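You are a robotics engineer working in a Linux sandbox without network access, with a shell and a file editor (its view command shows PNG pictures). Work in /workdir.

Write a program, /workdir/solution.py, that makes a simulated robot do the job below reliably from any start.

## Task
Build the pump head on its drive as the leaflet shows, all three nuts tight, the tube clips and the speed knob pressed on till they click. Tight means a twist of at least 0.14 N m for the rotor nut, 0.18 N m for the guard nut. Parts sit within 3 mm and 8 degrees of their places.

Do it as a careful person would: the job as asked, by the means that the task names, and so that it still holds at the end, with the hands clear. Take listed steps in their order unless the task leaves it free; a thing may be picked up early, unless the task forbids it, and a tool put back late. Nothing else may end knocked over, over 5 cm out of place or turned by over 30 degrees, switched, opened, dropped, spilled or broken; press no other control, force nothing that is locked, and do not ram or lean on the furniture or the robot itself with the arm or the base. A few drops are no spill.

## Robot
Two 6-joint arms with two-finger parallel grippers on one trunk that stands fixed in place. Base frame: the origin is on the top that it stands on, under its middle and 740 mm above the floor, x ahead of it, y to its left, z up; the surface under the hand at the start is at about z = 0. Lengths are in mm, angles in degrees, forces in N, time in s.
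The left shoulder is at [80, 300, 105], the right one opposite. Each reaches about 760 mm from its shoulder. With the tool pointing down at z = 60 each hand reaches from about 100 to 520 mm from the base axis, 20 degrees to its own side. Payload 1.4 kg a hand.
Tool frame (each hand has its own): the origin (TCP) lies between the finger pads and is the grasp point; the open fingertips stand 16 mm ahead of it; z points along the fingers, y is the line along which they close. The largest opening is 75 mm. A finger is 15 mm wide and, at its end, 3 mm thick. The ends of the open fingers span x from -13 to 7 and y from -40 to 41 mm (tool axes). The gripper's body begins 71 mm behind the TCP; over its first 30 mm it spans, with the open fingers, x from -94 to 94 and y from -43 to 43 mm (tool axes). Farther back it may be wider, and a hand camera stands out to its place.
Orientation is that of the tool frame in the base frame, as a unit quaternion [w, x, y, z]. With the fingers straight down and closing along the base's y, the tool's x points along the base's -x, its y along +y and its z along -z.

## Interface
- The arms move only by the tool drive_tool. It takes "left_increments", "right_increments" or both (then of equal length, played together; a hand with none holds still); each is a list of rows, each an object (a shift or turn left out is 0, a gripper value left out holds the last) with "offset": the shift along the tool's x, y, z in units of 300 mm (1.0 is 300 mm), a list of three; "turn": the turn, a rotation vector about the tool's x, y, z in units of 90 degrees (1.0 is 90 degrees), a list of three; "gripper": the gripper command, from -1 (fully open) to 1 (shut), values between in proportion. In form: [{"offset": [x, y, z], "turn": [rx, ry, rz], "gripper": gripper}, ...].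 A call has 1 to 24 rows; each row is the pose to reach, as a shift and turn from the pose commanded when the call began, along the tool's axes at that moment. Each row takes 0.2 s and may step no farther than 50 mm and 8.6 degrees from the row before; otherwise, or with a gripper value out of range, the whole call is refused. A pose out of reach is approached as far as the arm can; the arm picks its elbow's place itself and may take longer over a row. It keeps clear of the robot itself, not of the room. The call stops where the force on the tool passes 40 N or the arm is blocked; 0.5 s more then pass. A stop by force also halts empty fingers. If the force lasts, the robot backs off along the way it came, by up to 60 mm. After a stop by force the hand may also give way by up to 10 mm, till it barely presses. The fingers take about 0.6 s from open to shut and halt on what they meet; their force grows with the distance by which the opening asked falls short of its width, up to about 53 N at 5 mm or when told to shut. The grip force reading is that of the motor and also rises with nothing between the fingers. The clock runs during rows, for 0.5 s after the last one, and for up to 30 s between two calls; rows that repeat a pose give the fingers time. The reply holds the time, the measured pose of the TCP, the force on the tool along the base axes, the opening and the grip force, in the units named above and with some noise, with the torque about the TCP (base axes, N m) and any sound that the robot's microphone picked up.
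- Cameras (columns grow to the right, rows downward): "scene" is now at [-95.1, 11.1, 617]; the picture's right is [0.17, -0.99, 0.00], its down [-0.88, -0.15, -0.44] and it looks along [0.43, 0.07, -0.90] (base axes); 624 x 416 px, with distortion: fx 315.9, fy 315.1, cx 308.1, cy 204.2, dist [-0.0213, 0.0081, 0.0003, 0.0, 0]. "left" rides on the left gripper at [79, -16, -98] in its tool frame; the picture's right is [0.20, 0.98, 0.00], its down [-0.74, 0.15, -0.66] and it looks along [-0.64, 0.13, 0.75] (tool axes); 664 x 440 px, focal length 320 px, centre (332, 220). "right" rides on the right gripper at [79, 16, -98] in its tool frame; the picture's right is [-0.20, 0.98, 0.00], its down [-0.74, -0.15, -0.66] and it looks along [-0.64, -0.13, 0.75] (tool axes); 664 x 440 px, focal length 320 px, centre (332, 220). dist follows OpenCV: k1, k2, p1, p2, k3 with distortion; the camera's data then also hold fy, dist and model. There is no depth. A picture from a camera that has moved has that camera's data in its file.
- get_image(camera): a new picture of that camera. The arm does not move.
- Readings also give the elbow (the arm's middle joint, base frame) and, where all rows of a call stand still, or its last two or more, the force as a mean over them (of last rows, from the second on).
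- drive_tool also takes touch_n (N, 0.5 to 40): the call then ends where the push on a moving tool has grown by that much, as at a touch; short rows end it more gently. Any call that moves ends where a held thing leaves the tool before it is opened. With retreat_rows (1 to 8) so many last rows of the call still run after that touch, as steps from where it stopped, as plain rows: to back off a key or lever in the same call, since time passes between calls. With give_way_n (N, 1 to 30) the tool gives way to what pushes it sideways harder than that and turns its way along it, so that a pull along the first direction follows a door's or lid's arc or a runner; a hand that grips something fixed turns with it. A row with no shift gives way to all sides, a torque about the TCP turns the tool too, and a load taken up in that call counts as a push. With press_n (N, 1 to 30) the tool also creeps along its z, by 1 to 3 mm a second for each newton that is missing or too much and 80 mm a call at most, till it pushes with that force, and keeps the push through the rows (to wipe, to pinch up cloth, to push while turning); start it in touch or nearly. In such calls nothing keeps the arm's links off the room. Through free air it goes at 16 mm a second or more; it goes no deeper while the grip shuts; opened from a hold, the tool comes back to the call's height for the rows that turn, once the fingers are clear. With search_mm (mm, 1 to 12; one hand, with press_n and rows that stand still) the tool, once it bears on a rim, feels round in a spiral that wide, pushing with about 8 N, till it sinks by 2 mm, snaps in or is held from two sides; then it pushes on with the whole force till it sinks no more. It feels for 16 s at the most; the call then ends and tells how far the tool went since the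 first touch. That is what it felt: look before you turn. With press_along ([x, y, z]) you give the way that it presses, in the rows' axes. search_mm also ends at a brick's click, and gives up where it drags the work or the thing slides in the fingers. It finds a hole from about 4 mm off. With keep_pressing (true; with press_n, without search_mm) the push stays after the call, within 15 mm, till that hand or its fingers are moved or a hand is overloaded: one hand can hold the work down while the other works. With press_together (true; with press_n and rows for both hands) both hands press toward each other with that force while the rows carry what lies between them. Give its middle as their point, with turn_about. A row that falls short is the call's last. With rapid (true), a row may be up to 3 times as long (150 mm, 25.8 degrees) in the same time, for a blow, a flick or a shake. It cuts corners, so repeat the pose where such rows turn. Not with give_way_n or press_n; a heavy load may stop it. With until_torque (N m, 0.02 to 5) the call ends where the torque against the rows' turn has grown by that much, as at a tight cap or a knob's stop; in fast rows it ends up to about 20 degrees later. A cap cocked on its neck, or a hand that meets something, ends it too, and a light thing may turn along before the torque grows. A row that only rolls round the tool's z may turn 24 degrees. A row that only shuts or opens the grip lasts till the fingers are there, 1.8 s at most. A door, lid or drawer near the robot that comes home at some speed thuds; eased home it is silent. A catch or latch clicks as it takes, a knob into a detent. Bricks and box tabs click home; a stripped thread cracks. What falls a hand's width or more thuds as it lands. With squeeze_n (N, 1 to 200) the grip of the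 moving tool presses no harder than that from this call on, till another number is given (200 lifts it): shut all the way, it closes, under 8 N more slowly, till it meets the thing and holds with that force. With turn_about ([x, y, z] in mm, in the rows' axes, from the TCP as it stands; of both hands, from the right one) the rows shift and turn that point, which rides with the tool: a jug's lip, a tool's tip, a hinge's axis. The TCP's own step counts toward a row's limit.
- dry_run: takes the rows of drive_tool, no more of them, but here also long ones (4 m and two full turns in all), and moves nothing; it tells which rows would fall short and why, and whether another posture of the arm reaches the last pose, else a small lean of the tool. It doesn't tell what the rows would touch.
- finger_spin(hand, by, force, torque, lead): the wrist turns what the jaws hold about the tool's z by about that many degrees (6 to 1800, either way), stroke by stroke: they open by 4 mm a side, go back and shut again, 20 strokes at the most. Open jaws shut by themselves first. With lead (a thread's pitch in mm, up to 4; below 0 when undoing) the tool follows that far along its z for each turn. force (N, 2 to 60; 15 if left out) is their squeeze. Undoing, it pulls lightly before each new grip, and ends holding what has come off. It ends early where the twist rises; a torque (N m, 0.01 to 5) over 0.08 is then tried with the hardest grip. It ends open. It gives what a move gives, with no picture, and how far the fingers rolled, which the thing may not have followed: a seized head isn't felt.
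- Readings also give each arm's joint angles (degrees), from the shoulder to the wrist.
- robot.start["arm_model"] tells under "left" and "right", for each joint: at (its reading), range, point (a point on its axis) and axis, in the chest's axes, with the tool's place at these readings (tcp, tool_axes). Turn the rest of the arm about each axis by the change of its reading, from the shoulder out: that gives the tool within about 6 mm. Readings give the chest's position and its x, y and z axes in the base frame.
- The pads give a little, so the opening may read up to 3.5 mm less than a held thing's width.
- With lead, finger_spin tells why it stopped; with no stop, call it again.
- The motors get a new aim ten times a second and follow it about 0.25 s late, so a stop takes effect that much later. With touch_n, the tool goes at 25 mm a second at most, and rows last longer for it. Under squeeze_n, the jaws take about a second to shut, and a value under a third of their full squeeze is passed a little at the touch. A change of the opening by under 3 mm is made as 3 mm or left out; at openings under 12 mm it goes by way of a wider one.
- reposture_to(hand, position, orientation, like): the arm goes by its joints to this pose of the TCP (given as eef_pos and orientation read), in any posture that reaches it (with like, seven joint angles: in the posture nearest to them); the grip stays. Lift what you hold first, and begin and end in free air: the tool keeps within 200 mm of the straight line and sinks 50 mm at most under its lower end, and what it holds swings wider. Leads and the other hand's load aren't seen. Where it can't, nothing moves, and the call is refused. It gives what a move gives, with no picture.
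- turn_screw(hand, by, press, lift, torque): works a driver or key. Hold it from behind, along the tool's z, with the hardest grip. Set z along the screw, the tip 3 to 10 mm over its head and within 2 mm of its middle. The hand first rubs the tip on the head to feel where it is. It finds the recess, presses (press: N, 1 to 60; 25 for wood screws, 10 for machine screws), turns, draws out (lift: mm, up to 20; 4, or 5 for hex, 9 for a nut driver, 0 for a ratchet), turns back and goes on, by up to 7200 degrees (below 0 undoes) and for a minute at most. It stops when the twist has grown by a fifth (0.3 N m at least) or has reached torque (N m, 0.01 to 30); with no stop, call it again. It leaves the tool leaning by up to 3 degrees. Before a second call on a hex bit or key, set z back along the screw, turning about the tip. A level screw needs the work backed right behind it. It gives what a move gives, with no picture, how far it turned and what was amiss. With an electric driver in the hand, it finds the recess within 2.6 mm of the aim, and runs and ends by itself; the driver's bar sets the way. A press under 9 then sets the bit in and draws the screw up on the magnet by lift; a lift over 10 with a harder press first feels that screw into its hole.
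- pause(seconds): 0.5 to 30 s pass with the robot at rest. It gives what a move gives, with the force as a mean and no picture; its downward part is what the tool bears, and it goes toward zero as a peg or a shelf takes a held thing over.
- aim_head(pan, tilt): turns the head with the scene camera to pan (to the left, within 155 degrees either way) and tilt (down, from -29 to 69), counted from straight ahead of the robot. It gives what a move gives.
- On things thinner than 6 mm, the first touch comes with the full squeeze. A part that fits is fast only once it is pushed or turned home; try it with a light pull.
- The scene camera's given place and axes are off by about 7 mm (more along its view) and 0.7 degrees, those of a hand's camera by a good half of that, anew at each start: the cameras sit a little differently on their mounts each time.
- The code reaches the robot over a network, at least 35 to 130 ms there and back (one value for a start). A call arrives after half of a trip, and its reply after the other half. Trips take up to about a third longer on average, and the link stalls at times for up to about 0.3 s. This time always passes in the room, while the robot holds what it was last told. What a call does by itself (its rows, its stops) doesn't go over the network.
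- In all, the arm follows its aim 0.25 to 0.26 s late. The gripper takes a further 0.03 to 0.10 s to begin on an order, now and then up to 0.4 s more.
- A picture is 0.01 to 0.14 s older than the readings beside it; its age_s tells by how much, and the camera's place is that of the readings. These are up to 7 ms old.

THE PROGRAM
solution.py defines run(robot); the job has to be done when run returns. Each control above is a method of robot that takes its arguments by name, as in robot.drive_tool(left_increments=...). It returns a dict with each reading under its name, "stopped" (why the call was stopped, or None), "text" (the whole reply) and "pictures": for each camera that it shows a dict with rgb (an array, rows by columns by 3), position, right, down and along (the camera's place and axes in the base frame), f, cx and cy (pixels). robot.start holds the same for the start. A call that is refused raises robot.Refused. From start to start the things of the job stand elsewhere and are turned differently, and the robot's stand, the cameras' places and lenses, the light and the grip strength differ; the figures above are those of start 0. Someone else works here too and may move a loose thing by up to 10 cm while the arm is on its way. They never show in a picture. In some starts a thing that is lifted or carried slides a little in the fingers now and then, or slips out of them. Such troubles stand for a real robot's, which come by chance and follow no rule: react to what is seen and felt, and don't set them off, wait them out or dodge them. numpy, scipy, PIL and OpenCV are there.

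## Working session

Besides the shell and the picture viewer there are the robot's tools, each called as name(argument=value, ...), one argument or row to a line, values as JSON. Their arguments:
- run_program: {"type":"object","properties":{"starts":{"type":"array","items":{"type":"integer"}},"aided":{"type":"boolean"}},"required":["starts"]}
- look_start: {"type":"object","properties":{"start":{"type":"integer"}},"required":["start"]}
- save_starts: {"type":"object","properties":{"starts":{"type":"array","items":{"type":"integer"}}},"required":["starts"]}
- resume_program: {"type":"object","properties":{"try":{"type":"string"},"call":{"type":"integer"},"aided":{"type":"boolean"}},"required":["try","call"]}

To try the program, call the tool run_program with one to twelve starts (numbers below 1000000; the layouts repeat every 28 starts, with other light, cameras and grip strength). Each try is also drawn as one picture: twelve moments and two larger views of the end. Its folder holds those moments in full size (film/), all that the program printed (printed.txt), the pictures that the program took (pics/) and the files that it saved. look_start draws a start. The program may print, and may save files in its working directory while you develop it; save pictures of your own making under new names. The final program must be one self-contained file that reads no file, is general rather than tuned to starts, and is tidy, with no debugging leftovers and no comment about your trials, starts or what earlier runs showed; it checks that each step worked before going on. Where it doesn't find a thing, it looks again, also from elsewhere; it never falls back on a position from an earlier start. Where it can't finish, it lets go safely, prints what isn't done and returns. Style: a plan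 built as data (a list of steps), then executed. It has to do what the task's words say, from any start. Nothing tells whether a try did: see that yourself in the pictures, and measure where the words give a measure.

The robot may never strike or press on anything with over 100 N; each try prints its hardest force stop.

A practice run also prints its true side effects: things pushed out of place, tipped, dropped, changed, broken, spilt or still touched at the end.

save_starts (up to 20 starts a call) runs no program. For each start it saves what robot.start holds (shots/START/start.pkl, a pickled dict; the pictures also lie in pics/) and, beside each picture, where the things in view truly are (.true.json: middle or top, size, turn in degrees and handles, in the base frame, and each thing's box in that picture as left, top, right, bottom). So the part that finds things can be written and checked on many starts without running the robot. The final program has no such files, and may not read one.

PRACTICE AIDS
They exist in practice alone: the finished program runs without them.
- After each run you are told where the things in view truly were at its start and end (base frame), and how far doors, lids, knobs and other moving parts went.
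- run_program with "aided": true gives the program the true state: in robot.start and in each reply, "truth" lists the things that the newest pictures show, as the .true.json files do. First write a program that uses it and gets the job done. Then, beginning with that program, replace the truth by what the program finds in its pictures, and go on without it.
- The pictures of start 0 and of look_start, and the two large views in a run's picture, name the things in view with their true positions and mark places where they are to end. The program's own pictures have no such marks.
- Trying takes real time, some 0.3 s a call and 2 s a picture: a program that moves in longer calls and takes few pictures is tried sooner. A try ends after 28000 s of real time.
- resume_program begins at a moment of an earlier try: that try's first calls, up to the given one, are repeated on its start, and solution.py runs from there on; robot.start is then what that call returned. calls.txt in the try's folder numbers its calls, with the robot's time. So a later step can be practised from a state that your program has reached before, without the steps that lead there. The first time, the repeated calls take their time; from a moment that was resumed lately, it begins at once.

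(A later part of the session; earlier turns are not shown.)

```bash
cd /workdir && sed -n 261,480p src/k_skills.py; cat src/m_plan.py
```

```text
def confirm(bench, arm, thing, seat, highest):
    """Makes sure by sight that a thing sits on its seat, no higher than given; if not, it counts as loose again."""
    earlier = []
    for attempt in range(3):
        shot = bench.view(thing, 170, earlier, [arm]) if attempt else bench.shoot(arm)
        bench.see(shot, bench.drive)
        if bench.see(shot, thing, SLACK_SEATED):
            aside, over, turned = misfit(thing, seat)
            note("misfit", thing.name, np.array([aside, over, turned]))
            if aside < 2 and -2.5 < over < highest and turned < 6:
                return
    thing.hand_to(None)
    thing.seen_from = thing.centre + 500 * UP
    raise Setback(f"the {thing.name} does not sit on its seat")


def lay_on(bench, thing, seat, rest):
    """Fetches a thing and lays it on its seat, on which it comes to rest at a height."""
    arm = fetch(bench, thing, seat)
    seat = engage(bench, arm, seat)
    sink(arm, seat, rest)
    let_go(arm, seat.parent)
    thing.loosen((1, 1, 2, 2, 2, 2))
    thing.pin(raised(seat.pose, rest), (0.25, 0.25, 1 + rest / 3, 0.4, 0.4, 3))
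    confirm(bench, arm, thing, seat, rest + 2)


# ---------------------------------------------------------------- pressing home

PRESS_OPENING, PRESS_FORCES = 8.0, (8, 14, 19, 24, 29, 34)


def press_pose(thing, bearing, tilt):
    """The tool's pose with the lowest edges of the fingertips on the middle of a thing's top."""
    top = apply(thing.pose, (0, 0, thing.shape.corners[:, 2].max()))
    return shift(*top) @ pointing(bearing, tilt) @ shift(-np.clip(0.5 * tilt, -6, 6), 0, -13.7)


def press_home(bench, thing, seat):
    """Pushes on a thing's top with the fingertips, harder and harder, till it clicks."""
    options = []
    across = (-30, -15, 0, 15, 30, 150, 165, 180, 195, 210) if "clip" in thing.name else range(0, 360, 15)
    bearings = heading(thing.pose[:3, 1]) + np.array(across)
    for arm, tilt in itertools.product(bench.arms, (0, -10, 10, 20, 30, 40)):
        poses = press_pose(thing, bearings, tilt)
        costs = posture_costs(arm, poses, (25,)) + crowding_costs(bench.space(arm, [thing], alone=True), poses, (-3, 5, 25), PRESS_OPENING)
        pushing = arm.pushing(poses, PRESS_FORCES[-1])
        costs += np.where(joint_room(pushing) > 2, norm(np.nan_to_num(pushing - arm.solve(poses))[:, 3:], axis=1) / 3 + abs(tilt) / 8, np.inf)
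        options.append((costs.min(), arm, bearings[costs.argmin()], tilt))
    cost, arm, bearing, tilt = min(options, key=lambda option: option[0])
    note("press with", arm.hand, round(bearing), tilt, round(cost, 1))
    if not np.isfinite(cost):
        raise Setback(f"the hands have no room to press the {thing.name}")
    bench.travel(arm, arm.solve(raised(press_pose(thing, bearing, tilt), 25)), PRESS_OPENING)
    goal = close_in(bench, arm, lambda: press_pose(thing, bearing, tilt), [bench.drive, thing], 8, 0.8)
    for force in PRESS_FORCES:
        sunk = raised(goal, min(arm.pose[2, 3] - goal[2, 3], 0))
        free = arm.play_rows(np.linspace(arm.aim, arm.pushing(sunk, force), 5)[[1, 2, 3, 4, 4]])
        note("pressed", force, to_twist(shift(*-goal[:3, 3]) @ arm.pose @ inv(goal) @ shift(*goal[:3, 3])), arm.reading("force"), bench.link.sounds)
        if not free or clicked(bench):
            break
    arm.play_rows(np.linspace(arm.aim, arm.solve(raised(goal, 6)), 6)[1:])
    arm.rise(20)
    thing.loosen((0.3, 0.3, 2, 0.5, 0.5, 0.5))
    confirm(bench, arm, thing, seat, 2 if clicked(bench) else seat.entry)
    if not clicked(bench):
        raise Setback(f"the {thing.name} has not clicked")


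def clicked(bench):
    return any("snap" in sound or "click" in sound for sound in bench.link.sounds)


# ---------------------------------------------------------------- screwing down

Sweep = namedtuple("Sweep", "arm tilt bearings")
PITCH, NUT_OPENING = 1.0, 40.0
LIGHT_GRIP, FIRM_GRIP, HARDEST_GRIP = 10, 25, 200
TIGHT_READING = 0.42


def nut_grip(nut_pose, bearings, tilt):
    return shift(*apply(nut_pose, (0, 0, 11.5))) @ pointing(bearings, tilt) @ shift(0, 0, -8)


def best_sweep(bench, nut, seat):
    """The arm, the tilt and the bearings, in clockwise order, that turn a nut farthest in one stroke."""
    bearings, best = np.arange(350, -360, -10.0), (0, None)
    for arm in bench.arms:
        space = bench.space(arm, [nut], alone=True)
        for tilt in (0, 10, -10, 20, 30):
            joints = arm.solve(raised(nut_grip(seat_pose(seat), bearings, tilt), np.array([[0], [8], [32]])))
            fit = (joint_room(joints[:2]).min(axis=0) > 6) & (space.room(joints[0], NUT_OPENING + 2, far=6) > 2)
            for good, run in itertools.groupby(range(len(bearings)), fit.__getitem__):
                run = list(run)
                if good and joint_room(joints[2, run]).max() > 4:
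                    best = max(best, (len(run) - abs(tilt) / 4, Sweep(arm, tilt, bearings[run])), key=lambda option: option[0])
    if best[0] < 3:
        raise Setback(f"the hands have no room to turn the {nut.name}")
    return best[1]


class Spanner:
    """A hand that turns a nut on its post, stroke by stroke."""

    def __init__(self, bench, nut, seat):
        self.bench, self.nut, self.seat = bench, nut, seat
        self.arm, self.tilt, bearings = best_sweep(bench, nut, seat)
        self.first, self.last = bearings[0], bearings[-1]
        self.clear = bearings[joint_room(self.arm.solve(self.pose(bearings, 32))).clip(max=12).argmax()]
        note("sweep", self.arm.hand, self.tilt, self.first, self.last, self.clear)

    def pose(self, bearing, height):
        return raised(nut_grip(seat_pose(self.seat), bearing, self.tilt), height)

    @property
    def height(self):
        return height_over(self.nut, self.seat)

    @property
    def bearing(self):
        middle = (self.first + self.last) / 2
        return middle + wrap(heading(self.arm.pose[:3, 1]) - 90 - middle)

    def arrive(self):
        self.bench.travel(self.arm, self.arm.solve(self.pose(self.clear, 32)), NUT_OPENING)
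        close_in(self.bench, self.arm, lambda: self.pose(self.clear, self.height), [self.bench.drive, self.nut], 14, 0.8)

    def swing(self, end, step, push=0.0, **options):
        """Turns the hand about the post to a bearing; with a push it follows the thread. Tells whether it got there."""
        start = self.bearing
        bearings = np.linspace(start, end, int(abs(end - start) / step) + 2)[1:]
        heights = np.maximum(self.height + bool(push) * PITCH * (bearings - start) / 360, 0) - push
        return self.arm.play_rows(self.arm.solve(self.pose(bearings, heights)), rapid=True, **options)

    def take_grip(self, bearing, squeeze):
        if not self.swing(bearing, 15):
            raise Setback("the hand met something")
        self.arm.grip(0, squeeze)
        if not 20 < self.arm.opening < 30:
            raise Setback(f"the fingers have not closed on the {self.nut.name}")

    def release(self):
        """Lets go, and looks how far down the nut is."""
        self.arm.grip(NUT_OPENING)
        self.nut.loosen((0.1, 0.1, 0.6, 0.1, 0.1, 0.1))
        if self.bench.look(self.arm, [self.bench.drive, self.nut])[self.nut] is False:
            raise Setback(f"the {self.nut.name} is not where it was")
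        note("height", round(self.height, 2))

    def stroke(self, start, end, squeeze):
        """Turns the nut from one bearing toward another, and gives the turn."""
        self.take_grip(start, squeeze)
        start = self.bearing
        self.swing(end, 15, 1.5, until_torque=0.25)
        turned = start - self.bearing
        note("stroke", round(turned), self.arm.reading("wrist_torque"), self.arm.reading("force"), self.arm.opening)
        self.release()
        return turned

    def run_down(self):
        """Spins the nut till it is near its seat. If it doesn't follow the thread, it is backed off and gripped harder."""
        stroke_lead = PITCH * (self.first - self.last) / 360
        for squeeze in (LIGHT_GRIP, FIRM_GRIP, FIRM_GRIP):
            lowest, idle = self.height, 0
            while idle < 1.5 * PITCH / stroke_lead + 1:
                if self.height < stroke_lead + 0.3:
                    return
                self.stroke(self.first, self.last, squeeze)
                lowest, idle = (self.height, 0) if self.height < lowest - 0.5 * PITCH else (lowest, idle + 1)
            if self.height < 2:
                return
            self.stroke(self.last, self.first, FIRM_GRIP)
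        raise Setback(f"the {self.nut.name} does not follow its thread")

    def creep(self):
        """Turns on in small steps while the nut resists. Tells whether the twist has shown it to be tight."""
        start = self.bearing
        for bearing in np.arange(start - 2, max(start - 40, self.last - 3), -2):
            self.arm.play_rows(self.arm.solve(self.pose(np.full(3, bearing), self.height)))
            twist = self.arm.reading("wrist_torque")[2]
            note("creep", round(start - bearing), round(start - self.bearing, 1), twist)
            if twist >= TIGHT_READING:
                return True
        return False

    def tighten(self):
        """Turns the nut slowly with the hardest grip till it is tight."""
        for _ in range(int(1200 / (self.first - self.last)) + 3):
            self.take_grip(self.first, HARDEST_GRIP)
            tight = False
            while not tight and self.bearing > self.last + 4 and not self.swing(self.last, 6, 1.5, until_torque=0.15):
                tight = self.creep()
            self.release()
            if tight:
                return
        raise Setback(f"the {self.nut.name} has not come tight")

    def leave(self):
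        self.swing(self.clear, 15)
        self.arm.rise(30)


def screw_down(bench, nut, seat):
    """Runs a nut down its thread and tightens it."""
    spanner = Spanner(bench, nut, seat)
    spanner.arrive()
    spanner.run_down()
    spanner.tighten()
    spanner.leave()
    if spanner.height > 1.5:
        raise Setback(f"the {nut.name} is tight before it has reached its seat")


# ---------------------------------------------------------------- the plan

Step = namedtuple("Step", "part kind parent pose entry rest finish")
PLAN = [
    Step("rotor", "rotor", "drive", shift(*SHAFT, DECK), 47, 0, None),
    *[Step(f"roller {number}", "roller", "rotor", shift(i * PIN_SPAN, j * PIN_SPAN, ROLLER_SEAT), 26, 0, None)
      for number, (i, j) in enumerate(QUARTERS, 1)],
    Step("plate", "plate", "rotor", shift(0, 0, 27), 20, 0, None),
    Step("rotor nut", "brass nut", "drive", shift(*SHAFT, 90), 12, 6, screw_down),
    Step("track", "track", "drive", shift(*SHAFT, DECK), 58, 0, None),
    Step("blue clip", "blue clip", "drive", shift(SHAFT[0] - SOCKET_SPAN, SOCKET_Y, 56.3), 9, 2, press_home),
    Step("red clip", "red clip", "drive", shift(SHAFT[0] + SOCKET_SPAN, SOCKET_Y, 56.3), 9, 2, press_home),
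    Step("guard", "guard", "drive", shift(*SHAFT, 92), 21, 0, None),
    Step("guard nut 1", "black nut", "drive", shift(SHAFT[0] - POST_SPAN, SHAFT[1], 100), 13, 6, screw_down),
    Step("guard nut 2", "black nut", "drive", shift(SHAFT[0] + POST_SPAN, SHAFT[1], 100), 13, 6, screw_down),
    Step("knob", "knob", "drive", shift(*STUB, DECK), 13, 2, press_home),
]
PARTS = [(step.part, step.kind) for step in PLAN]
ATTEMPTS = 7


def do_step(bench, step):
    thing, seat = bench.named(step.part), Seat(bench.named(step.parent), step.pose, step.entry)
    if thing.parent is not seat.parent:
        bench.link.sounds.clear()
        lay_on(bench, thing, seat, step.rest)
    if step.finish:
        step.finish(bench, thing, seat)


def persist(bench, step):
    """Does a step. After a setback it frees the hands and, if need be, gets its bearings afresh."""
    lost = not bench.drive.known
    for attempt in range(ATTEMPTS):
        try:
            if attempt:
                free_hands(bench)
            if lost:
                get_bearings(bench)
                lost = False
            do_step(bench, step)
            return True
        except Setback as setback:
            print(f"{step.part}: {setback}")
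            note("SETBACK", setback)
            lost = lost or isinstance(setback, DriveMoved) or attempt == 2
    return False


def withdraw(bench):
    """Lets go of everything and parks the arms."""
    for _ in range(3):
        try:
            free_hands(bench)
            for arm in bench.arms:
                bench.travel(arm, parked(arm), OPEN)
            return
        except Setback as setback:
            print(f"withdrawing: {setback}")


def run(robot):
    bench, left = Bench(robot, PARTS), list(PLAN)
    while left and persist(bench, left[0]):
        print(f"{left.pop(0).part}: done")
        checkpoint(str(len(left)))
    withdraw(bench)
    print("Not done: " + ", ".join(step.part for step in left) if left else "The pump head is built.")
```

```bash
cd /workdir && cat dev/hooks.py dev/base.py dev/lib.py dev/ed.py; sed -n 1,200p dev/x5.py | tail -30; cat dev/t_err.py; cat dev/t_v.py
```

```text
# development hooks, exec'd after the program's source
import pickle,time,os,sys,traceback
sys.path.insert(0,'/workdir/dev')
from mont import mont
np.set_printoptions(precision=2,suppress=True,linewidth=200)
DEV=type('D',(),dict(n=0,t=0,pic=0,truth=[],items=[],log=[],cur=None,bench=None,calls=0))
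def note(*a):
    with open('notes.txt','a') as f: print(f'[{DEV.calls} t{DEV.t:.0f} p{DEV.pic}]',*a,file=f)
_call=Link.call
def call(self,name,**k):
    r=_call(self,name,**k); DEV.calls+=1
    if 'time' in r: DEV.t=r['time']
    if r.get('truth'): DEV.truth=r['truth']
    DEV.log.append((name,k,{a:b for a,b in r.items() if a!='pictures'}))
    odd={a:b for a,b in r.items() if not any(a.endswith(e) for e in ('eef_pos','orientation','force','torque','opening','angles','elbow','z of','text','time','pictures','truth','tilt','chest position','chest axes','so far')) and b}
    if odd and name!='dry_run': note('REPLY',name,odd)
    return r
Link.call=call
def flush():
    p=DEV.cur
    if p is None: return
    im=cv2.resize((255*(p.rgb[:,:,::-1]/255)**.8).astype('u1'),None,fx=2,fy=2,interpolation=cv2.INTER_CUBIC)
    for uv,c in zip(DEV.items,itertools.cycle([(0,255,0),(255,0,255),(0,255,255),(255,255,0)])):
        for q in uv*2+.5: cv2.circle(im,tuple((q*16).astype(int)),11,c,-1,cv2.LINE_AA,4)
    cv2.imwrite(f'o{DEV.pic:03d}.jpg',im if p.size[0]==624 else im[::-1,::-1],[1,88]); DEV.items=[]; DEV.cur=None
_pic=Link.picture
def picture(self,camera):
    flush(); p=_pic(self,camera); DEV.pic+=1; DEV.cur=p
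    if DEV.bench is not None: pickle.dump((camera,p.rgb.astype('u1'),p.given_pose,p.focal,p.middle,p.distortion,snapshot(DEV.bench),DEV.truth),open(f'k{DEV.pic:03d}.pkl','wb')) if os.environ.get('KEEP','1')=='1' else 0
    return p
Link.picture=picture
def snapshot(b):
    f=b.filter; u=f.used; ref=lambda p: None if p is None else (p.hand if isinstance(p,Arm) else b.things.index(p))
    return dict(mean=f.mean[:u].copy(),cov=f.cov[:u,:u].astype('f8'),readings={k:v for k,v in b.link.readings.items() if k not in('pictures','truth')},stand=b.stand,
      arms=[{**{k:getattr(a,k) for k in('given_mount','command','lag','joints','barred','taken_at')},'held':ref(a.held),'grasp':a.grasp and tuple(a.grasp)} for a in b.arms],
      things=[(ref(t.parent),{k:v for k,v in vars(t).items() if k not in('filter','name','kind','shape','parent','block','shunned')}) for t in b.things])
def restore(b,s):
    u=len(s['mean']); b.filter.mean[:u]=s['mean']; b.filter.cov[:u,:u]=s['cov']; b.stand=s['stand']
    de=lambda p: None if p is None else ([a for a in b.arms if a.hand==p][0] if isinstance(p,str) else b.things[p])
    for t,(p,d) in zip(b.things,s['things']): vars(t).update(d); t.parent=de(p)
    for a,d in zip(b.arms,s['arms']): vars(a).update(d); a.held=de(d['held']); a.grasp=d['grasp'] and Grasp(*d['grasp'])
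    b.link.readings={**b.link.readings,**s['readings']}
_tm=Filter.take_match
def take_match(self,relation,match,centre,doubt=1.0):
    DEV.last=(match,to_twist(shift(*-np.array(centre))@inv(relation().pose)@match.pose@shift(*centre))); _tm(self,relation,match,centre,doubt)
Filter.take_match=take_match
def show(bench,shot,thing):
    if thing.known: DEV.items.append(shot.picture.outline(thing.shape,inv(shot.camera().pose)@thing.pose,bench.blockers(shot,thing.shape,thing.pose,[thing])).pixels)
_see=Bench.see
def see(self,shot,thing,*a,**k):
    DEV.last=None; r=_see(self,shot,thing,*a,**k)
    if r is not None: show(self,shot,thing); note('   see',thing.name,r,*((round(DEV.last[0].quality,2),round(DEV.last[0].share,2),DEV.last[1].round(1)) if DEV.last else ()))
    return r
Bench.see=see
_id=Bench.identify; _bg=Bench.best_guess; _lc=TopView.likeliest_colour
def bg(self,*a): r=_bg(self,*a); DEV.q=getattr(DEV,'q',[])+[r[0] and (a[1].name,round(float(r[0].quality),2),round(float(r[0].share),2),a[0].picture.hole_agreement(a[1].shape,r[0].pose))]; DEV.col=None; return r
def lc(self,*a): DEV.col=_lc(self,*a); return DEV.col
Bench.best_guess=bg; TopView.likeliest_colour=lc
def identify(self,shot,thing,*a,**k):
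    DEV.q=[]; r=_id(self,shot,thing,*a,**k); show(self,shot,thing); note('   identify',thing.name,r,DEV.q,DEV.col,*((thing.centre.round(1),'tilt',angle_between(thing.pose[:3,2],UP).round()) if thing.known else ())); return r
Bench.identify=identify
_se=Bench.search
def search(self,shot):
    m=[t for t in self.things if not t.known]; _se(self,shot)
    for t in m: show(self,shot,t)
    note('   search',' '.join(f'{t.name}:'+(f'{t.centre[0]:.0f},{t.centre[1]:.0f}' if t.known else 'MISSING') for t in m))
Bench.search=search
_init=Bench.__init__
def init(self,*a): _init(self,*a); DEV.bench=self
Bench.__init__=init
def checkpoint(name): pickle.dump((DEV.calls,DEV.pic,snapshot(DEV.bench)),open(f'cp_{name}.pkl','wb')); note('CHECKPOINT',name,DEV.calls,'cpu',round(time.process_time()))
def finish(): flush(); pickle.dump(DEV.log,open('log.pkl','wb')); note('END cpu',round(time.process_time()))
NAMES={'pump drive':'drive','pump rotor':'rotor','rotor plate':'plate','roller':'roller','rotor nut':'brass nut','guard nut':'black nut','tube track':'track','rotor guard':'guard','speed knob':'knob','blue tube clip':'blue clip','red tube clip':'red clip','peg board':'board'}
START=int(os.getcwd().split('start')[-1]) if 'start' in os.getcwd() else -1
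def judge(b,T,things=None):
    out=[]
    for t in things or b.things:
        tr=[x for x in T if NAMES.get(x['name']) and KINDS[NAMES[x['name']]] is t.kind]
        if not t.known: out.append(t.name.replace(' ','')+':-')
        elif tr:
            e=min(norm(t.centre[:2]-x['centre'][:2]) for x in tr); y=wrap(heading(t.pose[:3,0])-tr[0]['yaw'],t.kind.rests[0].period or 1) if t.shape.radius>25 else 0
            if e>18 or abs(y)>12: out.append(f"{t.name.replace(' ','').upper()}:{t.centre[0]:.0f},{t.centre[1]:.0f}y{y:.0f}")
        elif t.name in FIXTURES: out.append(f'{t.name}({t.pose[0,3]:.0f},{t.pose[1,3]:.0f},{heading(t.pose[:3,0]):.0f})')
    return ' '.join(out)
def tname(n): return [(t['centre'],t['yaw'],t['tilt']) for t in DEV.truth if t['name']==n]
def begin(bench):
    get_bearings(bench); note('JUDGE',judge(bench,DEV.truth)); checkpoint('cal')
def state(tag,arm,home):
    note(tag,to_twist(inv(home)@(arm.held.pose if arm.held else arm.pose)),'F',arm.reading('force'),'M',arm.reading('wrist_torque'),'dq',arm.aim-arm.joints,'o',arm.opening)
real_run=run
def run(robot):
    try:
        if START in SPECIAL: bench=Bench(robot,PARTS); main(bench,bench.named,bench.drive)
        else: real_run(robot)
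    except Exception: note(traceback.format_exc()); print(traceback.format_exc()[-200:])
    finally:
        import resource; note('RSS',resource.getrusage(0).ru_maxrss//1024); checkpoint('end'); finish()
import glob,sys,pickle,json,time,os
sys.path.insert(0,'/workdir/dev')
for _f in sorted(glob.glob('/workdir/src/*.py')): exec(compile(open(_f).read(),_f,'exec'))
from mont import mont
np.set_printoptions(precision=2,suppress=True,linewidth=170)
NONE=np.zeros((0,FACES,4))
def draw(p,items,size=420,pad=14,flip=True):
    """items: (shape,pose,blockers)"""
    U=[p.outline(*it).pixels for it in items]; uv=np.concatenate(U)
    if not len(uv): uv=np.array([[0,0],p.size])
    lo=np.maximum(uv.min(0)-pad,0).astype(int);hi=np.minimum(uv.max(0)+pad,p.size).astype(int); s=size/(hi-lo).max()
    im=cv2.resize((255*(p.rgb[lo[1]:hi[1],lo[0]:hi[0],::-1]/255)**.8).astype('u1'),None,fx=s,fy=s,interpolation=cv2.INTER_CUBIC)
    for u,c in zip(U,itertools.cycle([(0,255,0),(255,0,255),(0,255,255),(255,255,0)])):
        for q in (u-lo+.5)*s-.5: cv2.circle(im,tuple((q*16).astype(int)),12,c,-1,cv2.LINE_AA,4)
    return np.ascontiguousarray(im[::-1,::-1] if flip else im)
def label(im,t): cv2.putText(im,t,(3,16),0,.5,(0,0,255),2); return im
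class _R:
    class Refused(Exception): pass
    def __init__(s,n=1): s.start=pickle.load(open(f'/workdir/shots/{n}/start.pkl','rb'))
def _hooks():
    s=open('/workdir/dev/hooks.py').read(); exec(s[s.index('def snapshot'):s.index('_tm=')],globals())
_hooks()
def load(run,k):
    """bench, arm, picture, truth as they were when picture k of a run was taken"""
    cam,rgb,G,f,m,dist,snap,truth=pickle.load(open(glob.glob(f'/workdir/runs/{run}*/k{k:03d}.pkl')[0],'rb'))
    p=Picture(dict(rgb=rgb,f=f[0],fy=f[1],cx=m[0],cy=m[1],dist=dist,right=G[:3,0],down=G[:3,1],along=G[:3,2],position=G[:3,3]))
    b=Bench(_R(),PARTS); restore(b,snap); arm=None
    if cam!='scene': arm=[a for a in b.arms if a.hand==cam][0]; arm.joints=joint_angles(cam,G@inv(arm.given_mount))
    return b,arm,p,truth
def sub(f,*pairs):
    s=open(f).read()
    for a,b in pairs:
        if isinstance(a,tuple): i=s.index(a[0]); j=s.index(a[1],i) if a[1] else len(s); s=s[:i]+b+s[j:]
        else:
            assert a in s,(f,a); s=s.replace(a,b)
    open(f,'w').write(s)
SPECIAL=(93,116)
def do(bench,n):
    s=[s for s in PLAN if s.part==n][0]; persist(bench,s._replace(finish=None)); return bench.named(n),Seat(bench.named(s.parent),s.pose,s.entry)
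def steps(sp,db,n,stop=9):
    arm=sp.arm; b=b0=sp.bearing; h=sp.height; out=[]
    for i in range(n):
        b-=db
        if not sp.last-3<b<sp.first+3: break
        arm.play_rows(arm.solve(sp.pose(np.array([b,b,b]),h))); m=arm.reading('wrist_torque')[2]; out.append(f'{b0-sp.bearing:.0f}:{m:.2f}')
        if m>=stop: break
    note('STEPS',db,' '.join(out),arm.opening); return m>=stop
def xscrew(bench,n,tn):
    nut,seat=do(bench,n); sp=Spanner(bench,nut,seat); arm=sp.arm; sp.arrive(); sp.run_down()
    for k in range(8):
        sp.take_grip(sp.first-20,200); done=steps(sp,4,60,.42); b=sp.bearing; sp.release(); note('T',tname(tn))
        if done: break
    b+=45*((sp.first+sp.last)/2-b)//45*0
    b=b+45*round(((sp.first+sp.last)/2-b)/45)
    sp.take_grip(b,200); arm.picture(); note('T',tname(tn)); steps(sp,-2,18); arm.picture(); note('T',tname(tn)); steps(sp,2,22,.45); arm.picture(); note('T',tname(tn))
    steps(sp,1.5,14); sp.release(); note('T',tname(tn)); sp.tighten(); note('T',tname(tn)); sp.leave()
def main(bench,by,d):
    if START==116: do(bench,'rotor'); do(bench,'plate'); xscrew(bench,'rotor nut','rotor nut')
    else: do(bench,'track'); do(bench,'guard'); xscrew(bench,'guard nut 1','guard nut')
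from lib import *
import re as _re
NAMES={'pump drive':'drive','pump rotor':'rotor','rotor plate':'plate','roller':'roller','rotor nut':'brass nut','guard nut':'black nut','tube track':'track','rotor guard':'guard','speed knob':'knob','blue tube clip':'blue clip','red tube clip':'red clip'}
def truth_of(t,T):
    tr=[x for x in T if NAMES.get(x['name']) and KINDS[NAMES[x['name']]] is t.kind]
    return min(tr,key=lambda x:norm(t.centre-x['centre'])) if tr else None
for run in sys.argv[1:]:
    rows={}; leg=0
    for l in open(glob.glob(f'../runs/{run}*/notes.txt')[0]):
        if '] leg ' in l: leg+=1
        m=_re.match(r'\[\d+ t\d+ p(\d+)\] miss ',l)
        if m: rows.setdefault(leg,[]).append(int(m.group(1)))
    for leg,ks in rows.items():
        out=[]
        for k in ks[1:][:5] or ks:
            b,arm,p,T=load(run,k); t=arm.held; d=truth_of(b.drive,T); tr=truth_of(t,T)
            if not tr or not d: continue
            f=unit(-arm.pose[:3,0]*(1,1,0)) ; R=np.array([f,np.cross(UP,f),UP])
            e=(t.centre-apply(b.drive.pose,(0,0,56.5)))-(np.array(tr['centre'])-d['centre'])
            out.append(np.r_[R@e,tr['tilt'],angle_between(t.pose[:3,2],UP)])
        if out: print(run,t.name,arm.hand,'tilt',arm.grasp.tilt,'n',len(ks),'k',ks[0],'err fwd,left,up, true tilt, est tilt',np.mean(out,0).round(1))
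from lib import *
# usage: t_v.py cols size run:k:thing[,thing] ...   (state as after the picture, i.e. next snapshot's things)
ims=[]
for a in sys.argv[3:]:
    run,k,names=a.split(':'); k=int(k); im=cv2.imread(glob.glob(f'/workdir/runs/{run}*/o{k:03d}.jpg')[0])
    b,arm,p,T=load(run,k); t=b.named(names.replace('_',' ')); uv=p.project(apply(inv(arm.camera().pose)@t.pose,t.shape.centre)); r=int(max(75,2.6*t.shape.radius*320/norm(t.centre-arm.camera().pose[:3,3])))*1
    uv=((p.size-1-uv)*2).astype(int); im=cv2.copyMakeBorder(im,2*r,2*r,2*r,2*r,0)[uv[1]+r//2:uv[1]+7*r//2,uv[0]+r//2:uv[0]+7*r//2]
    ims.append(label(cv2.resize(im,(int(sys.argv[2]),)*2,interpolation=cv2.INTER_CUBIC),f'{run[4:]} {k}'))
mont(ims,'/workdir/dev/v.png',int(sys.argv[1]))
```

```bash
cd /workdir && grep -v "   see\|REPLY\|creep" runs/014_start114/notes.txt | cut -c1-170 | sed -n 1,140p
```

```text
[7 t10 p3]    search drive:350,34 leaflet:597,64 board:386,-194 rack:386,-387 rotor:418,212 roller 1:506,-186 roller 2:469,10 roller 3:273,-256 roller 4:565,-237 plate:24
[36 t55 p12]    search rotor:419,213 roller 1:503,-183 roller 2:271,-251 roller 3:469,12 roller 4:550,-228 plate:244,213 rotor nut:414,-286 track:337,428 blue clip:161,-4
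[39 t64 p13]    identify rotor True [('rotor', 0.73, 1.0, 0)] None [420.  211.7  16.9] tilt 0.0
[39 t64 p13] leg left (50, (0, 0, 4.5), 10, 1) 30.8 7 0 [360.83  62.75  55.  ]
[47 t73 p14] closed in [-0.76  0.29 -0.62 -0.05 -0.22  0.33] [0.8, -0.1, 0.3]
[60 t92 p17] miss [-0.06  0.2  -1.11 -0.12 -0.26  0.18]
[61 t94 p17] down 0 [-0.25 -0.37 -4.64 -0.32 -0.19  0.08] [0.0, -0.8, -0.1]
[62 t95 p17] sink 27.4 [ 0.01 -0.91 30.67 -0.18 -0.3  -0.25] [-2.0, 2.1, -0.9]
[63 t96 p17] sink 15.7 [-0.58 -0.65 20.86 -0.07 -0.19 -0.25] [-0.4, -0.4, 0.1]
[65 t100 p17] sink 1.8 [-0.18 -0.15  5.7  -0.31 -0.3  -0.16] [0.5, -0.3, -1.5]
[66 t101 p17] sink -5 [-0.05 -0.23 -0.   -0.3  -0.3  -0.28] [-0.3, 1.0, 1.6]
[69 t104 p18] misfit rotor [ 0.16 -0.68  0.39]
[69 t104 p18] CHECKPOINT 13 69 cpu 20
[74 t111 p19]    identify roller 1 True [('roller 1', 0.79, 1.0, 0)] white [ 498.9 -183.4    8.6] tilt 1.0
[74 t111 p19]    identify roller 4 True [('roller 4', 0.79, 0.63, 0)] white [ 545.2 -228.4    8.6] tilt 1.0
[74 t111 p19] leg right (22, (0, 0, 10), 20, 2) 28.7 7 0 [343.37  45.08  62.28]
[85 t125 p20] closed in [-0.52 -0.79  0.52 -0.04 -0.33  0.07] [0.1, -0.1, 0.2]
[98 t142 p23] miss [-0.   -0.06 -1.21 -0.08  0.15 -0.05]
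[99 t144 p23] down 0 [-0.38  1.29 -6.4  -0.14  0.07 -0.12] [2.0, 2.5, -0.4]
[100 t145 p23] sink 4.6 [-0.04 -0.82  6.11 -0.05 -0.08 -0.4 ] [0.3, 1.4, 1.0]
[101 t146 p23] sink -3 [-0.02 -0.48  0.1  -0.08 -0.19 -0.53] [1.5, 2.2, 2.7]
[104 t149 p24] misfit roller 1 [0.24 0.72 0.12]
[104 t149 p24] CHECKPOINT 12 104 cpu 22
[107 t152 p25]    identify roller 2 True [('roller 2', 0.82, 1.0, 0)] white [ 271.6 -251.9    8.7] tilt 0.0
[107 t152 p25]    identify red clip True [('red clip', 0.76, 1.0, 0)] red [ 339.7 -321.6    7.8] tilt 90.0
[107 t152 p25]    identify guard nut 1 True [('guard nut 1', 0.72, 1.0, 1), ('knob', 0.63, 1.0, 1)] black [ 219.3 -227.3    8. ] tilt 0.0
[107 t152 p25]    identify guard nut 2 True [('guard nut 2', 0.74, 1.0, 1), ('knob', 0.57, 1.0, 1)] black [ 272.1 -300.8    8.1] tilt 0.0
[107 t152 p25] leg right (22, (0, 0, 10), 30, 2) 32.8 7 0 [343.75  81.28  62.75]
[114 t162 p26] closed in [-0.12 -0.37 -0.   -0.07 -0.03  0.31] [-0.4, 0.1, 0.1]
[127 t181 p29] miss [-0.33  0.11 -2.29  0.01  0.2   0.05]
[128 t182 p29] down 0 [-0.19  0.81  0.52 -0.48 -0.21 -0.12] [0.8, 0.4, 3.4]
[129 t186 p29] down 2 [ 0.14 -0.55  0.27 -0.82 -0.43 -0.38] [-1.4, -1.6, 1.5]
[130 t188 p29] down 4 [ 0.35 -2.18  0.52 -1.19 -0.68 -0.55] [-0.8, -0.6, 0.3]
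[136 t197 p30] miss [-0.22 -0.66  0.6  -0.01  0.01 -0.01]
[141 t204 p31] miss [-0.22 -0.91 -0.17 -0.02  0.02 -0.03]
[144 t208 p32] miss [ 0.41  0.09  0.31  0.21 -0.35 -0.33]
[145 t210 p32] down 0 [-0.08  0.17  0.26 -0.45 -0.3  -0.28] [0.5, -0.2, 3.2]
[146 t213 p32] down 2 [-0.21 -0.41  0.14 -0.77 -0.48 -0.27] [-1.3, -0.4, 1.0]
[147 t216 p32] down 4 [ 0.67 -2.05  0.58 -1.15 -0.67 -0.01] [-0.2, 0.3, 0.9]
[153 t224 p33] miss [-0.32 -0.92 -0.58  0.08 -0.19 -0.07]
[158 t232 p34] miss [-0.8  -1.17  0.44 -0.03 -0.02 -0.23]
[163 t239 p35] miss [ 0.71 -0.34 -2.23 -0.01 -0.22  0.  ]
[168 t247 p36] miss [-0.32 -1.28  2.46 -0.03 -0.14 -0.09]
[169 t249 p36] down 0 [-1.27 -0.57  0.61 -0.66 -0.33 -0.19] [0.6, 1.0, 4.9]
[170 t252 p36] down 2 [-0.97 -0.55  0.51 -1.09 -0.45 -0.32] [-0.5, 0.1, 2.6]
[171 t255 p36] down 4 [-0.38 -1.51  0.46 -1.3  -0.73 -0.44] [-1.6, -0.4, 0.6]
[177 t263 p37] miss [ 0.61 -0.43 -0.27 -0.05 -0.13 -0.13]
[182 t271 p38] miss [ 0.64  0.52 -0.9   0.29 -0.22  0.03]
[187 t278 p39] miss [-0.46 -0.58 -0.6  -0.03 -0.04 -0.06]
[189 t280 p40] miss [ 0.32 -0.2   0.68 -0.21 -0.17 -0.09]
[190 t282 p40] down 0 [ 0.58  0.    0.69 -0.6  -0.28 -0.28] [0.2, -0.4, 2.2]
[191 t285 p40] down 2 [ 0.82 -1.11  0.26 -0.84 -0.46 -0.51] [-2.1, -0.9, 0.0]
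[192 t288 p40] down 4 [ 0.64 -2.44  0.43 -0.94 -0.43 -0.71] [-1.1, -1.0, 0.4]
[197 t295 p41] miss [ 0.79 -0.29  0.42 -0.09 -0.29 -0.1 ]
[202 t302 p42] miss [-0.34  0.16 -1.02 -0.04 -0.12 -0.08]
[203 t304 p42] down 0 [-0.04  1.11  0.21 -0.62 -0.26 -0.1 ] [0.8, 0.8, 4.0]
[204 t307 p42] down 2 [ 0.43 -0.87  0.06 -0.99 -0.5  -0.27] [-1.5, -0.8, 0.5]
[205 t310 p42] down 4 [ 1.25 -1.62  0.14 -1.24 -0.78 -0.24] [-1.8, -2.4, 0.0]
[208 t313 p43] miss [ 0.16 -0.43  1.42 -0.02 -0.08 -0.02]
[209 t315 p43] down 0 [-0.35 -1.42  0.76 -0.66 -0.45 -0.19] [0.2, -0.1, 2.4]
[210 t318 p43] down 2 [ 0.22 -2.01  0.41 -0.84 -0.71 -0.41] [-0.5, -1.0, 2.7]
[211 t321 p43] down 4 [ 0.92 -3.16  0.64 -1.11 -0.9  -0.55] [-0.5, -1.4, 0.4]
[217 t329 p44] miss [ 0.38  0.21  1.84  0.23 -0.22  0.14]
[218 t331 p44] down 0 [-3.47  0.84 -1.88 -0.59 -0.27 -0.24] [-1.2, -0.9, 1.7]
[219 t334 p44] down 2 [-3.39  0.33 -6.68 -0.26  0.01 -0.52] [-1.0, -0.7, -0.9]
[220 t335 p44] sink 4.3 [-1.46  0.61  6.32 -0.01  0.04 -0.46] [0.9, 0.8, 0.2]
[221 t336 p44] sink -3 [-1.55  0.14  0.71 -0.1  -0.02 -0.49] [1.6, 0.7, 2.1]
[224 t339 p45] misfit roller 2 [2.01 0.01 1.24]
[227 t341 p46] misfit roller 2 [ 1.92 -0.35  0.88]
[227 t341 p46] CHECKPOINT 11 227 cpu 31
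[232 t349 p47]    identify roller 3 True [('roller 3', 0.7, 0.87, 0)] white [466.3  10.6   8.6] tilt 0.0
[232 t349 p47] leg left (22, (0, 0, 10), 20, 2) 28.7 7 0 [379.15  45.16  63.35]
[238 t357 p48] SETBACK the roller 3 has moved
[242 t363 p49]    identify roller 3 False [('roller 3', 0.73, 0.84, 0)] black [466.2  10.5   8.5] tilt 0.0
[245 t369 p50]    identify roller 3 False [('roller 3', 0.68, 1.0, 0)] bench [466.2  10.2   8.6] tilt 0.0
[248 t374 p51]    search roller 3:470,11 plate:246,213 rotor nut:415,-286 track:338,429 blue clip:164,-47 guard:206,69 knob:200,-96
[251 t380 p52]    identify roller 3 True [('roller 3', 0.69, 0.88, 0)] white [468.3  10.3   8.6] tilt 0.0
[251 t380 p52] leg left (22, (0, 0, 10), 20, 2) 28.6 7 0 [379.82  45.42  63.36]
[258 t387 p53] closed in [-0.11  0.17 -0.39  0.19  0.2   0.02] [0.5, -0.9, 0.6]
[268 t398 p56] miss [-1.41 -0.78  1.1  -0.18  1.75 -0.4 ]
[273 t405 p57] miss [-0.57  0.34  0.17 -0.28  0.23 -0.13]
[278 t413 p58] miss [-0.32 -1.35 -0.53  0.13 -0.06 -0.22]
[283 t420 p59] miss [-0.58 -0.03 -0.57 -0.21 -0.07  0.16]
[284 t422 p59] down 0 [-0.78 -0.59  1.61 -0.14 -0.17  0.08] [-0.1, 0.2, 5.5]
[285 t425 p59] down 2 [-0.6  -0.31  1.66  0.01 -0.75 -0.41] [-1.0, 1.9, 3.3]
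[286 t428 p59] down 4 [ 1.12 -0.24  2.   -0.11 -1.25 -0.32] [-0.4, 0.5, 1.6]
[292 t436 p60] miss [-0.2   0.12  1.23 -0.14  0.08 -0.23]
[293 t438 p60] down 0 [ 0.52 -0.09  1.92 -0.13 -1.06 -0.2 ] [0.4, 0.1, 5.7]
[294 t441 p60] down 2 [ 0.34 -0.98  1.83 -0.02 -1.39 -0.32] [-0.7, 0.6, 1.9]
[295 t444 p60] down 4 [ 1.66 -0.59  2.03  0.01 -1.5  -0.32] [-0.9, 0.0, 3.6]
[301 t452 p61] miss [-0.47 -0.25 -1.26 -0.14 -0.19 -0.15]
[302 t454 p61] down 0 [-2.92 -0.08 -2.8  -0.17 -0.02 -0.33] [-0.1, 0.1, 0.3]
[303 t457 p61] down 2 [-2.88  0.02 -7.54  0.01  0.27 -0.41] [-0.2, 0.6, -1.2]
[304 t458 p61] sink 3.5 [-2.8  -0.48  6.11  0.1   0.42 -0.5 ] [1.0, 0.4, 0.6]
[305 t459 p61] sink -3 [-2.77  0.08  2.11  0.    0.28 -0.41] [0.0, 0.1, 3.5]
[308 t462 p62] misfit roller 3 [0.12 0.29 0.1 ]
[308 t462 p62] CHECKPOINT 10 308 cpu 39
[313 t469 p63]    identify roller 4 True [('roller 4', 0.86, 1.0, 0)] white [ 544.9 -226.9    8.6] tilt 1.0
[313 t469 p63] leg right (22, (0, 0, 10), 30, 2) 31.6 7 0 [382.59  79.23  62.61]
[321 t478 p64] closed in [-0.67 -0.86 -1.8   0.79 -0.02 -0.1 ] [-1.6, 0.1, -0.6]
[334 t495 p67] miss [ 0.51 -0.82  1.56  0.13 -0.06  0.01]
[339 t502 p68] miss [-1.12  0.97 -1.32  0.23  0.14  0.31]
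[344 t510 p69] miss [ 0.59 -1.18  1.11 -0.07 -0.15 -0.07]
[349 t518 p70] miss [ 1.06  0.38  1.59  0.21 -0.22  0.04]
[350 t520 p70] down 0 [ 1.72 -0.79  0.39  0.31 -1.03 -0.15] [0.1, 1.1, 2.6]
[351 t522 p70] down 2 [ 1.98 -0.59  0.07  0.42 -1.19 -0.36] [-1.8, -1.8, 1.1]
[352 t526 p70] down 4 [ 3.62 -1.28  0.33  0.27 -1.65 -0.46] [-0.7, 0.2, 1.2]
[358 t534 p71] miss [ 0.43  0.72  1.72  0.29 -0.08  0.17]
[363 t541 p72] miss [ 0.21  0.    1.75  0.29 -0.08 -0.2 ]
[364 t543 p72] down 0 [ 3.28  0.18  0.46  0.4  -1.21 -0.11] [-1.1, 1.2, 3.7]
[365 t546 p72] down 2 [ 3.2   0.34  0.5   0.47 -1.62 -0.05] [-0.9, -0.4, 0.5]
[366 t549 p72] down 4 [ 4.56 -0.14  0.45  0.4  -1.95 -0.29] [-0.7, -0.8, 1.4]
[372 t557 p73] miss [ 0.93  0.83  3.21  0.02 -0.39 -0.17]
[377 t565 p74] miss [-0.39  0.73 -1.41 -0.02  0.06 -0.09]
[379 t567 p75] miss [ 0.41 -0.06  1.09  0.08 -0.14  0.28]
[380 t569 p75] down 0 [-0.89 -0.37  0.04  0.23 -0.51 -0.26] [-0.8, 0.5, 2.5]
[381 t572 p75] down 2 [-1.03 -0.32 -0.18  0.41 -0.71 -0.34] [-1.5, -0.3, -0.2]
[382 t575 p75] down 4 [-1.53  0.16 -0.86  0.66 -0.42 -0.45] [-1.0, -1.1, 0.7]
[388 t583 p76] miss [-0.23  1.15 -1.05  0.31  0.03  0.21]
[390 t585 p77] miss [ 0.58 -0.36 -0.68 -0.05 -0.22 -0.23]
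[395 t593 p78] miss [ 0.93  0.69  5.56  0.21 -0.36  0.13]
[400 t600 p79] miss [-0.64 -0.52 -1.36 -0.16  0.25  0.07]
[401 t602 p79] down 0 [ 2.93 -0.25  0.55  0.25 -1.25 -0.02] [0.0, 1.2, 2.9]
[402 t605 p79] down 2 [ 4.29 -0.6   0.23  0.36 -1.42 -0.22] [-0.5, -0.3, 1.4]
[403 t608 p79] down 4 [ 5.54 -0.74  0.49  0.52 -1.84 -0.52] [-1.3, -1.8, 1.0]
[407 t612 p80] miss [-0.06 -0.42  0.28 -0.12  0.06 -0.04]
[408 t614 p80] down 0 [ 2.56  1.34  0.33  0.17 -0.99 -0.12] [0.9, 1.8, 3.3]
[409 t617 p80] down 2 [ 2.94  0.46  0.13  0.44 -1.45 -0.38] [-0.8, 1.2, 0.1]
[410 t620 p80] down 4 [ 3.26  0.78  0.21  0.52 -1.61 -0.47] [-0.4, -0.6, -0.4]
[416 t628 p81] miss [ 0.16  1.31  1.47  0.21 -0.08  0.29]
[421 t636 p82] miss [ 0.68 -0.69 -0.78  0.16  0.07 -0.04]
[426 t644 p83] miss [ 0.46 -1.68  0.71  0.13 -0.03 -0.22]
[431 t651 p84] miss [ 0.02 -0.23 -0.76  0.14 -0.16 -0.32]
[432 t653 p84] down 0 [ 3.11 -0.61  0.56  0.13 -0.92 -0.14] [0.0, 0.4, 4.2]
[433 t656 p84] down 2 [ 3.23 -0.42  0.5   0.1  -1.3  -0.11] [-0.7, 1.3, 1.3]
[434 t659 p84] down 4 [ 3.61 -0.12  0.23  0.15 -1.83 -0.16] [0.7, 1.1, 1.2]
[437 t662 p85] miss [ 0.56  0.7   0.36 -0.    0.12  0.07]
[439 t664 p86] miss [ 0.75 -0.64  0.09 -0.12 -0.03  0.01]
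[441 t666 p87] miss [ 0.01 -1.12  0.5   0.01 -0.11 -0.1 ]
[446 t674 p88] miss [-0.98  0.37  0.07  0.43  0.02 -0.04]
```

```bash
cd /workdir/dev && python t_err.py 014_start114 014_start120 014_start121 014_start113 2>&1 | cut -c1-150; ls ../runs/014_start114 | head -5; ls ../runs/014_start114/film | head -20; du -sh ../runs; df -h /workdir | tail -1
```

```text
014_start114 rotor left tilt 10 n 1 k 17 err fwd,left,up, true tilt, est tilt [ 0.2 -0.5  0.5  0.   0.2]
014_start114 roller 1 right tilt 20 n 1 k 23 err fwd,left,up, true tilt, est tilt [-0.6 -0.4  1.   1.   0.3]
014_start114 roller 2 right tilt 30 n 16 k 29 err fwd,left,up, true tilt, est tilt [-3.3  0.2  2.   2.   0.2]
014_start114 roller 3 left tilt 20 n 6 k 56 err fwd,left,up, true tilt, est tilt [-1.6 -0.9  1.8  1.   0.2]
014_start114 roller 4 right tilt 30 n 22 k 67 err fwd,left,up, true tilt, est tilt [-1.1 -1.4  1.1  1.   0.4]
014_start114 plate left tilt 10 n 1 k 94 err fwd,left,up, true tilt, est tilt [1.5 0.4 0.2 0.  0.4]
014_start114 rotor nut right tilt 20 n 1 k 100 err fwd,left,up, true tilt, est tilt [ 0.4 -1.5 -0.1  1.   0.2]
014_start120 rotor left tilt 10 n 1 k 17 err fwd,left,up, true tilt, est tilt [ 0.7 -0.  -0.2  1.   0.2]
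014_start120 roller 1 right tilt 30 n 4 k 24 err fwd,left,up, true tilt, est tilt [-0.8  0.   0.7  0.3  0.6]
014_start120 roller 2 left tilt 50 n 15 k 33 err fwd,left,up, true tilt, est tilt [-6.5  0.2  0.6  0.   0.5]
014_start120 roller 2 left tilt 50 n 10 k 52 err fwd,left,up, true tilt, est tilt [-6.7  0.2  0.8  4.6  0.7]
014_start121 rotor left tilt 10 n 2 k 17 err fwd,left,up, true tilt, est tilt [0.4 0.2 0.8 1.  0.2]
014_start121 roller 1 right tilt 30 n 23 k 24 err fwd,left,up, true tilt, est tilt [-1.9 -0.2  1.7  1.   0.4]
014_start121 roller 2 right tilt 40 n 16 k 55 err fwd,left,up, true tilt, est tilt [-4.4  0.4  1.9  2.   1.6]
014_start121 roller 2 right tilt 40 n 28 k 75 err fwd,left,up, true tilt, est tilt [-3.9  0.9  1.8  2.   1.9]
014_start121 roller 2 right tilt 40 n 14 k 117 err fwd,left,up, true tilt, est tilt [-3.9  0.8  1.8  2.   1.5]
014_start113 rotor left tilt 0 n 4 k 36 err fwd,left,up, true tilt, est tilt [-0.1  0.3  0.   0.   0.2]
calls.txt
cp_10.pkl
cp_11.pkl
cp_12.pkl
cp_13.pkl
00_0s.png
01_43s.png
02_82s.png
03_123s.png
04_173s.png
05_276s.png
06_374s.png
07_572s.png
08_668s.png
09_784s.png
10_957s.png
11_1084s.png
2.7G	../runs
/dev/vda        252G  4.2G   77G   6% /
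```

```bash
cd /workdir && grep -v "   see \|REPLY\|creep" runs/014_start113/notes.txt | cut -c1-210 | sed -n 1,60p; cat dev/t_sv2.py 2>/dev/null | head -40; ls dev shots | tr '\n' ' '
```

```text
[7 t10 p3]    search drive:390,69 leaflet:553,92 board:367,-176 rack:370,-366 rotor:331,260 roller 1:367,-315 roller 2:166,19 roller 3:172,-127 roller 4:218,-18 plate:282,387 rotor nut:156,-56 track:470,385 blu
[36 t53 p12]    search rotor:330,258 roller 1:362,-307 roller 2:158,25 roller 3:203,-12 roller 4:165,-122 plate:281,384 rotor nut:143,-50 track:470,384 blue clip:451,-63 red clip:191,-296 guard:234,102 guard nu
[39 t59 p13]    identify rotor True [('rotor', 0.69, 1.0, 0)] None [332.3 256.5  17.1] tilt 1.0
[39 t59 p13] leg left (50, (0, 0, 4.5), 10, 1) 31.7 7 0 [398.56  94.26  55.  ]
[45 t65 p14] SETBACK the rotor has moved
[49 t68 p15]    identify rotor False [('rotor', 0.05, 0.97, 0)] None [332.1 256.5  17. ] tilt 1.0
[52 t72 p16]    identify rotor False [('rotor', 0.09, 1.0, 0)] None [332.1 256.5  17. ] tilt 1.0
[55 t77 p17]    search rotor:MISSING roller 1:361,-309 roller 2:200,-14 roller 3:156,22 roller 4:164,-124 plate:280,384 rotor nut:141,-53 track:469,385 blue clip:MISSING red clip:190,-299 guard:233,102 guard nu
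[58 t86 p18]    search rotor:MISSING blue clip:MISSING
[61 t88 p19]    search rotor:MISSING blue clip:345,123
[64 t91 p20]    search rotor:MISSING
[67 t95 p21]    search rotor:MISSING
[70 t99 p22]    search rotor:MISSING
[73 t102 p23]    search rotor:MISSING
[78 t110 p24]    search rotor:MISSING
[78 t110 p24] SETBACK the rotor is nowhere to be seen
[82 t116 p25]    search rotor:MISSING roller 1:361,-309 roller 2:200,-14 roller 3:156,22 roller 4:163,-125 plate:279,384 rotor nut:141,-53 track:468,385 blue clip:MISSING red clip:190,-299 guard:232,101 guard n
[85 t123 p26]    search rotor:MISSING blue clip:MISSING
[88 t127 p27]    search rotor:MISSING blue clip:343,122
[91 t131 p28]    search rotor:MISSING
[94 t133 p29]    search rotor:MISSING
[99 t142 p30]    search rotor:250,264
[104 t149 p31]    identify rotor False [('rotor', 0.25, 1.0, 0)] None [250.3 263.7  17.2] tilt 1.0
[107 t154 p32]    identify rotor True [('rotor', 0.75, 1.0, 0)] None [243.4 294.5  16.7] tilt 1.0
[107 t154 p32]    identify plate True [('plate', 0.89, 0.98, 0)] None [279.8 381.3   3.9] tilt 1.0
[107 t154 p32] leg left (50, (0, 0, 4.5), 0, 1) 34.5 7 0 [397.43  93.29  55.  ]
[115 t165 p33] closed in [0.64 0.42 0.41 0.09 0.16 0.32] [-0.6, 0.1, 0.5]
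[126 t179 p36] miss [1.1  0.6  0.15 0.31 0.1  0.  ]
[128 t181 p37] miss [ 0.71  0.38  0.64  0.07 -0.01  0.24]
[130 t183 p38] miss [ 0.42  0.45 -0.83  0.05  0.2  -0.27]
[135 t191 p39] miss [0.5  0.94 1.37 0.48 0.11 0.05]
[136 t192 p39] down 0 [ 0.64 -0.16 -8.8  -0.09  0.21  0.01] [1.7, -1.4, 0.4]
[137 t194 p39] sink 23.2 [-0.51  0.65 22.86 -0.19  0.3  -0.16] [0.8, 0.9, 0.3]
[138 t195 p39] sink 7.9 [-0.37 -0.09  9.5  -0.51  0.47 -0.17] [0.9, 0.2, -1.2]
[139 t196 p39] sink -3 [-0.3  -0.61 -0.17 -0.75  0.56 -0.17] [-0.8, 0.1, 2.0]
[142 t199 p40] misfit rotor [ 0.74 -2.38  2.33]
[142 t199 p40] CHECKPOINT 13 142 cpu 35
[147 t208 p41]    identify roller 1 True [('roller 1', 0.75, 1.0, 0)] white [ 359.3 -308.4    8.7] tilt 2.0
[147 t208 p41]    identify guard nut 1 True [('guard nut 1', 0.8, 1.0, 1), ('knob', 0.61, 1.0, 1)] black [ 249.8 -308.4    8.2] tilt 2.0
[147 t208 p41]    identify knob None [('guard nut 2', 0.66, 0.29, -1), ('knob', 0.93, 0.16, -1)] black [ 431.7 -208.3   26.9] tilt 0.0
[147 t208 p41] leg right (22, (0, 0, 10), -150, 6) 37.5 7 0 [415.03  76.25  59.67]
[155 t221 p42] closed in [-0.54  0.27  0.68  0.13 -0.11  0.33] [0.4, -0.2, -0.7]
[161 t232 p43] Traceback (most recent call last):
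  File "solution.py", line 2498, in run
    else: real_run(robot)
          ~~~~~~~~^^^^^^^
  File "solution.py", line 2400, in run
    while left and persist(bench, left[0]):
                   ~~~~~~~^^^^^^^^^^^^^^^^
  File "solution.py", line 2377, in persist
    do_step(bench, step)
    ~~~~~~~^^^^^^^^^^^^^
  File "solution.py", line 2362, in do_step
    lay_on(bench, thing, seat, step.rest)
    ~~~~~~^^^^^^^^^^^^^^^^^^^^^^^^^^^^^^^
  File "solution.py", line 2142, in lay_on
    seat = engage(bench, arm, seat)
  File "solution.py", line 2071, in engage
    hover(seat_pose(seat, seat.entry + 10), 1.5)
    ~~~~~^^^^^^^^^^^^^^^^^^^^^^^^^^^^^^^^^^^^^^^
from t_sv import *
def get(n):
    if n.isdigit(): p,E,T,r=scene(int(n)); b=Bench(FakeRobot(n),PARTS)
    else:
        cam,rgb,G,f,m,dist,snap,T=pickle.load(open(glob.glob(f'/workdir/runs/{n}/k001.pkl')[0],'rb'))
        p=Picture(dict(rgb=rgb,f=f[0],fy=f[1],cx=m[0],cy=m[1],dist=dist,right=G[:3,0],down=G[:3,1],along=G[:3,2],position=G[:3,3])); E=G; b=Bench(FakeRobot(1),PARTS)
        for a in b.arms: a.joints=np.array([50.*SIDE[a.hand],2,-2,-25,0,0])
    b.unseen=np.ones(GRID.shape[:2],bool)
    return b,Shot(p,lambda: Estimate.exact(E)@b.filter.twist(b.head_mount),None),T
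if __name__=='__main__':
  ims=[]
  for n in sys.argv[1:]:
    b,shot,T=get(n); b.search(shot); p=shot.picture; print(n,judge(b,T))
    im=cv2.resize((255*(p.rgb[:,:,::-1]/255)**.8).astype('u1'),None,fx=2.5,fy=2.5,interpolation=cv2.INTER_CUBIC)
    for t in b.placed():
        if t.shape.radius>25:
            for q in p.outline(t.shape,inv(shot.camera().pose)@t.pose,NONE).pixels*2.5+.75: cv2.circle(im,tuple((q*16).astype(int)),11,(0,255,0),-1,cv2.LINE_AA,4)
        else:
            q=(p.project(apply(inv(shot.camera().pose),t.centre))*2.5+.75).astype(int); cv2.circle(im,tuple(q),22,(255,0,255),1); cv2.putText(im,t.name,tuple(q+(-20,-24)),0,.45,(255,0,255),1)
    ims.append(label(im[330:830,150:1450].copy(),n))
  cv2.imwrite('v.png',np.concatenate(ims))
dev: __pycache__ a10.py a9.py base.py cal14.pkl calib.pkl crop.py drive_dims.pkl dryX.pkl dryfit.py ed.py edgefit.py fake.py fingviews.pkl hooks.py kin0.py lib.py m_arm.py m_arm2.py m_arm3.py m_drive.py m_drive2.py m_fing.py m_fing2.py m_grip.py m_grip2.py m_parts.py mont.py mounts.pkl sheet.py sheet0.png sheet12.png sheet18.png sheet24.png sheet6.png show.py t_clip.py t_col.py t_dark.py t_err.py t_free.py t_k.py t_knob.py t_l2.py t_lead.py t_leaf.py t_plan.py t_self.py t_self2.py t_self3.py t_sv.py t_sv2.py t_sv3.py t_sv4.py t_sv5.py t_v.py t_vis.py v.png x1.py x2.py x3.py x4.py x5.py xlib.py z2.py z3.py zoom.py  shots: 0 1 10 11 12 13 14 15 16 17 18 19 2 20 21 22 23 24 25 26 27 3 4 5 6 7 8 9 
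```

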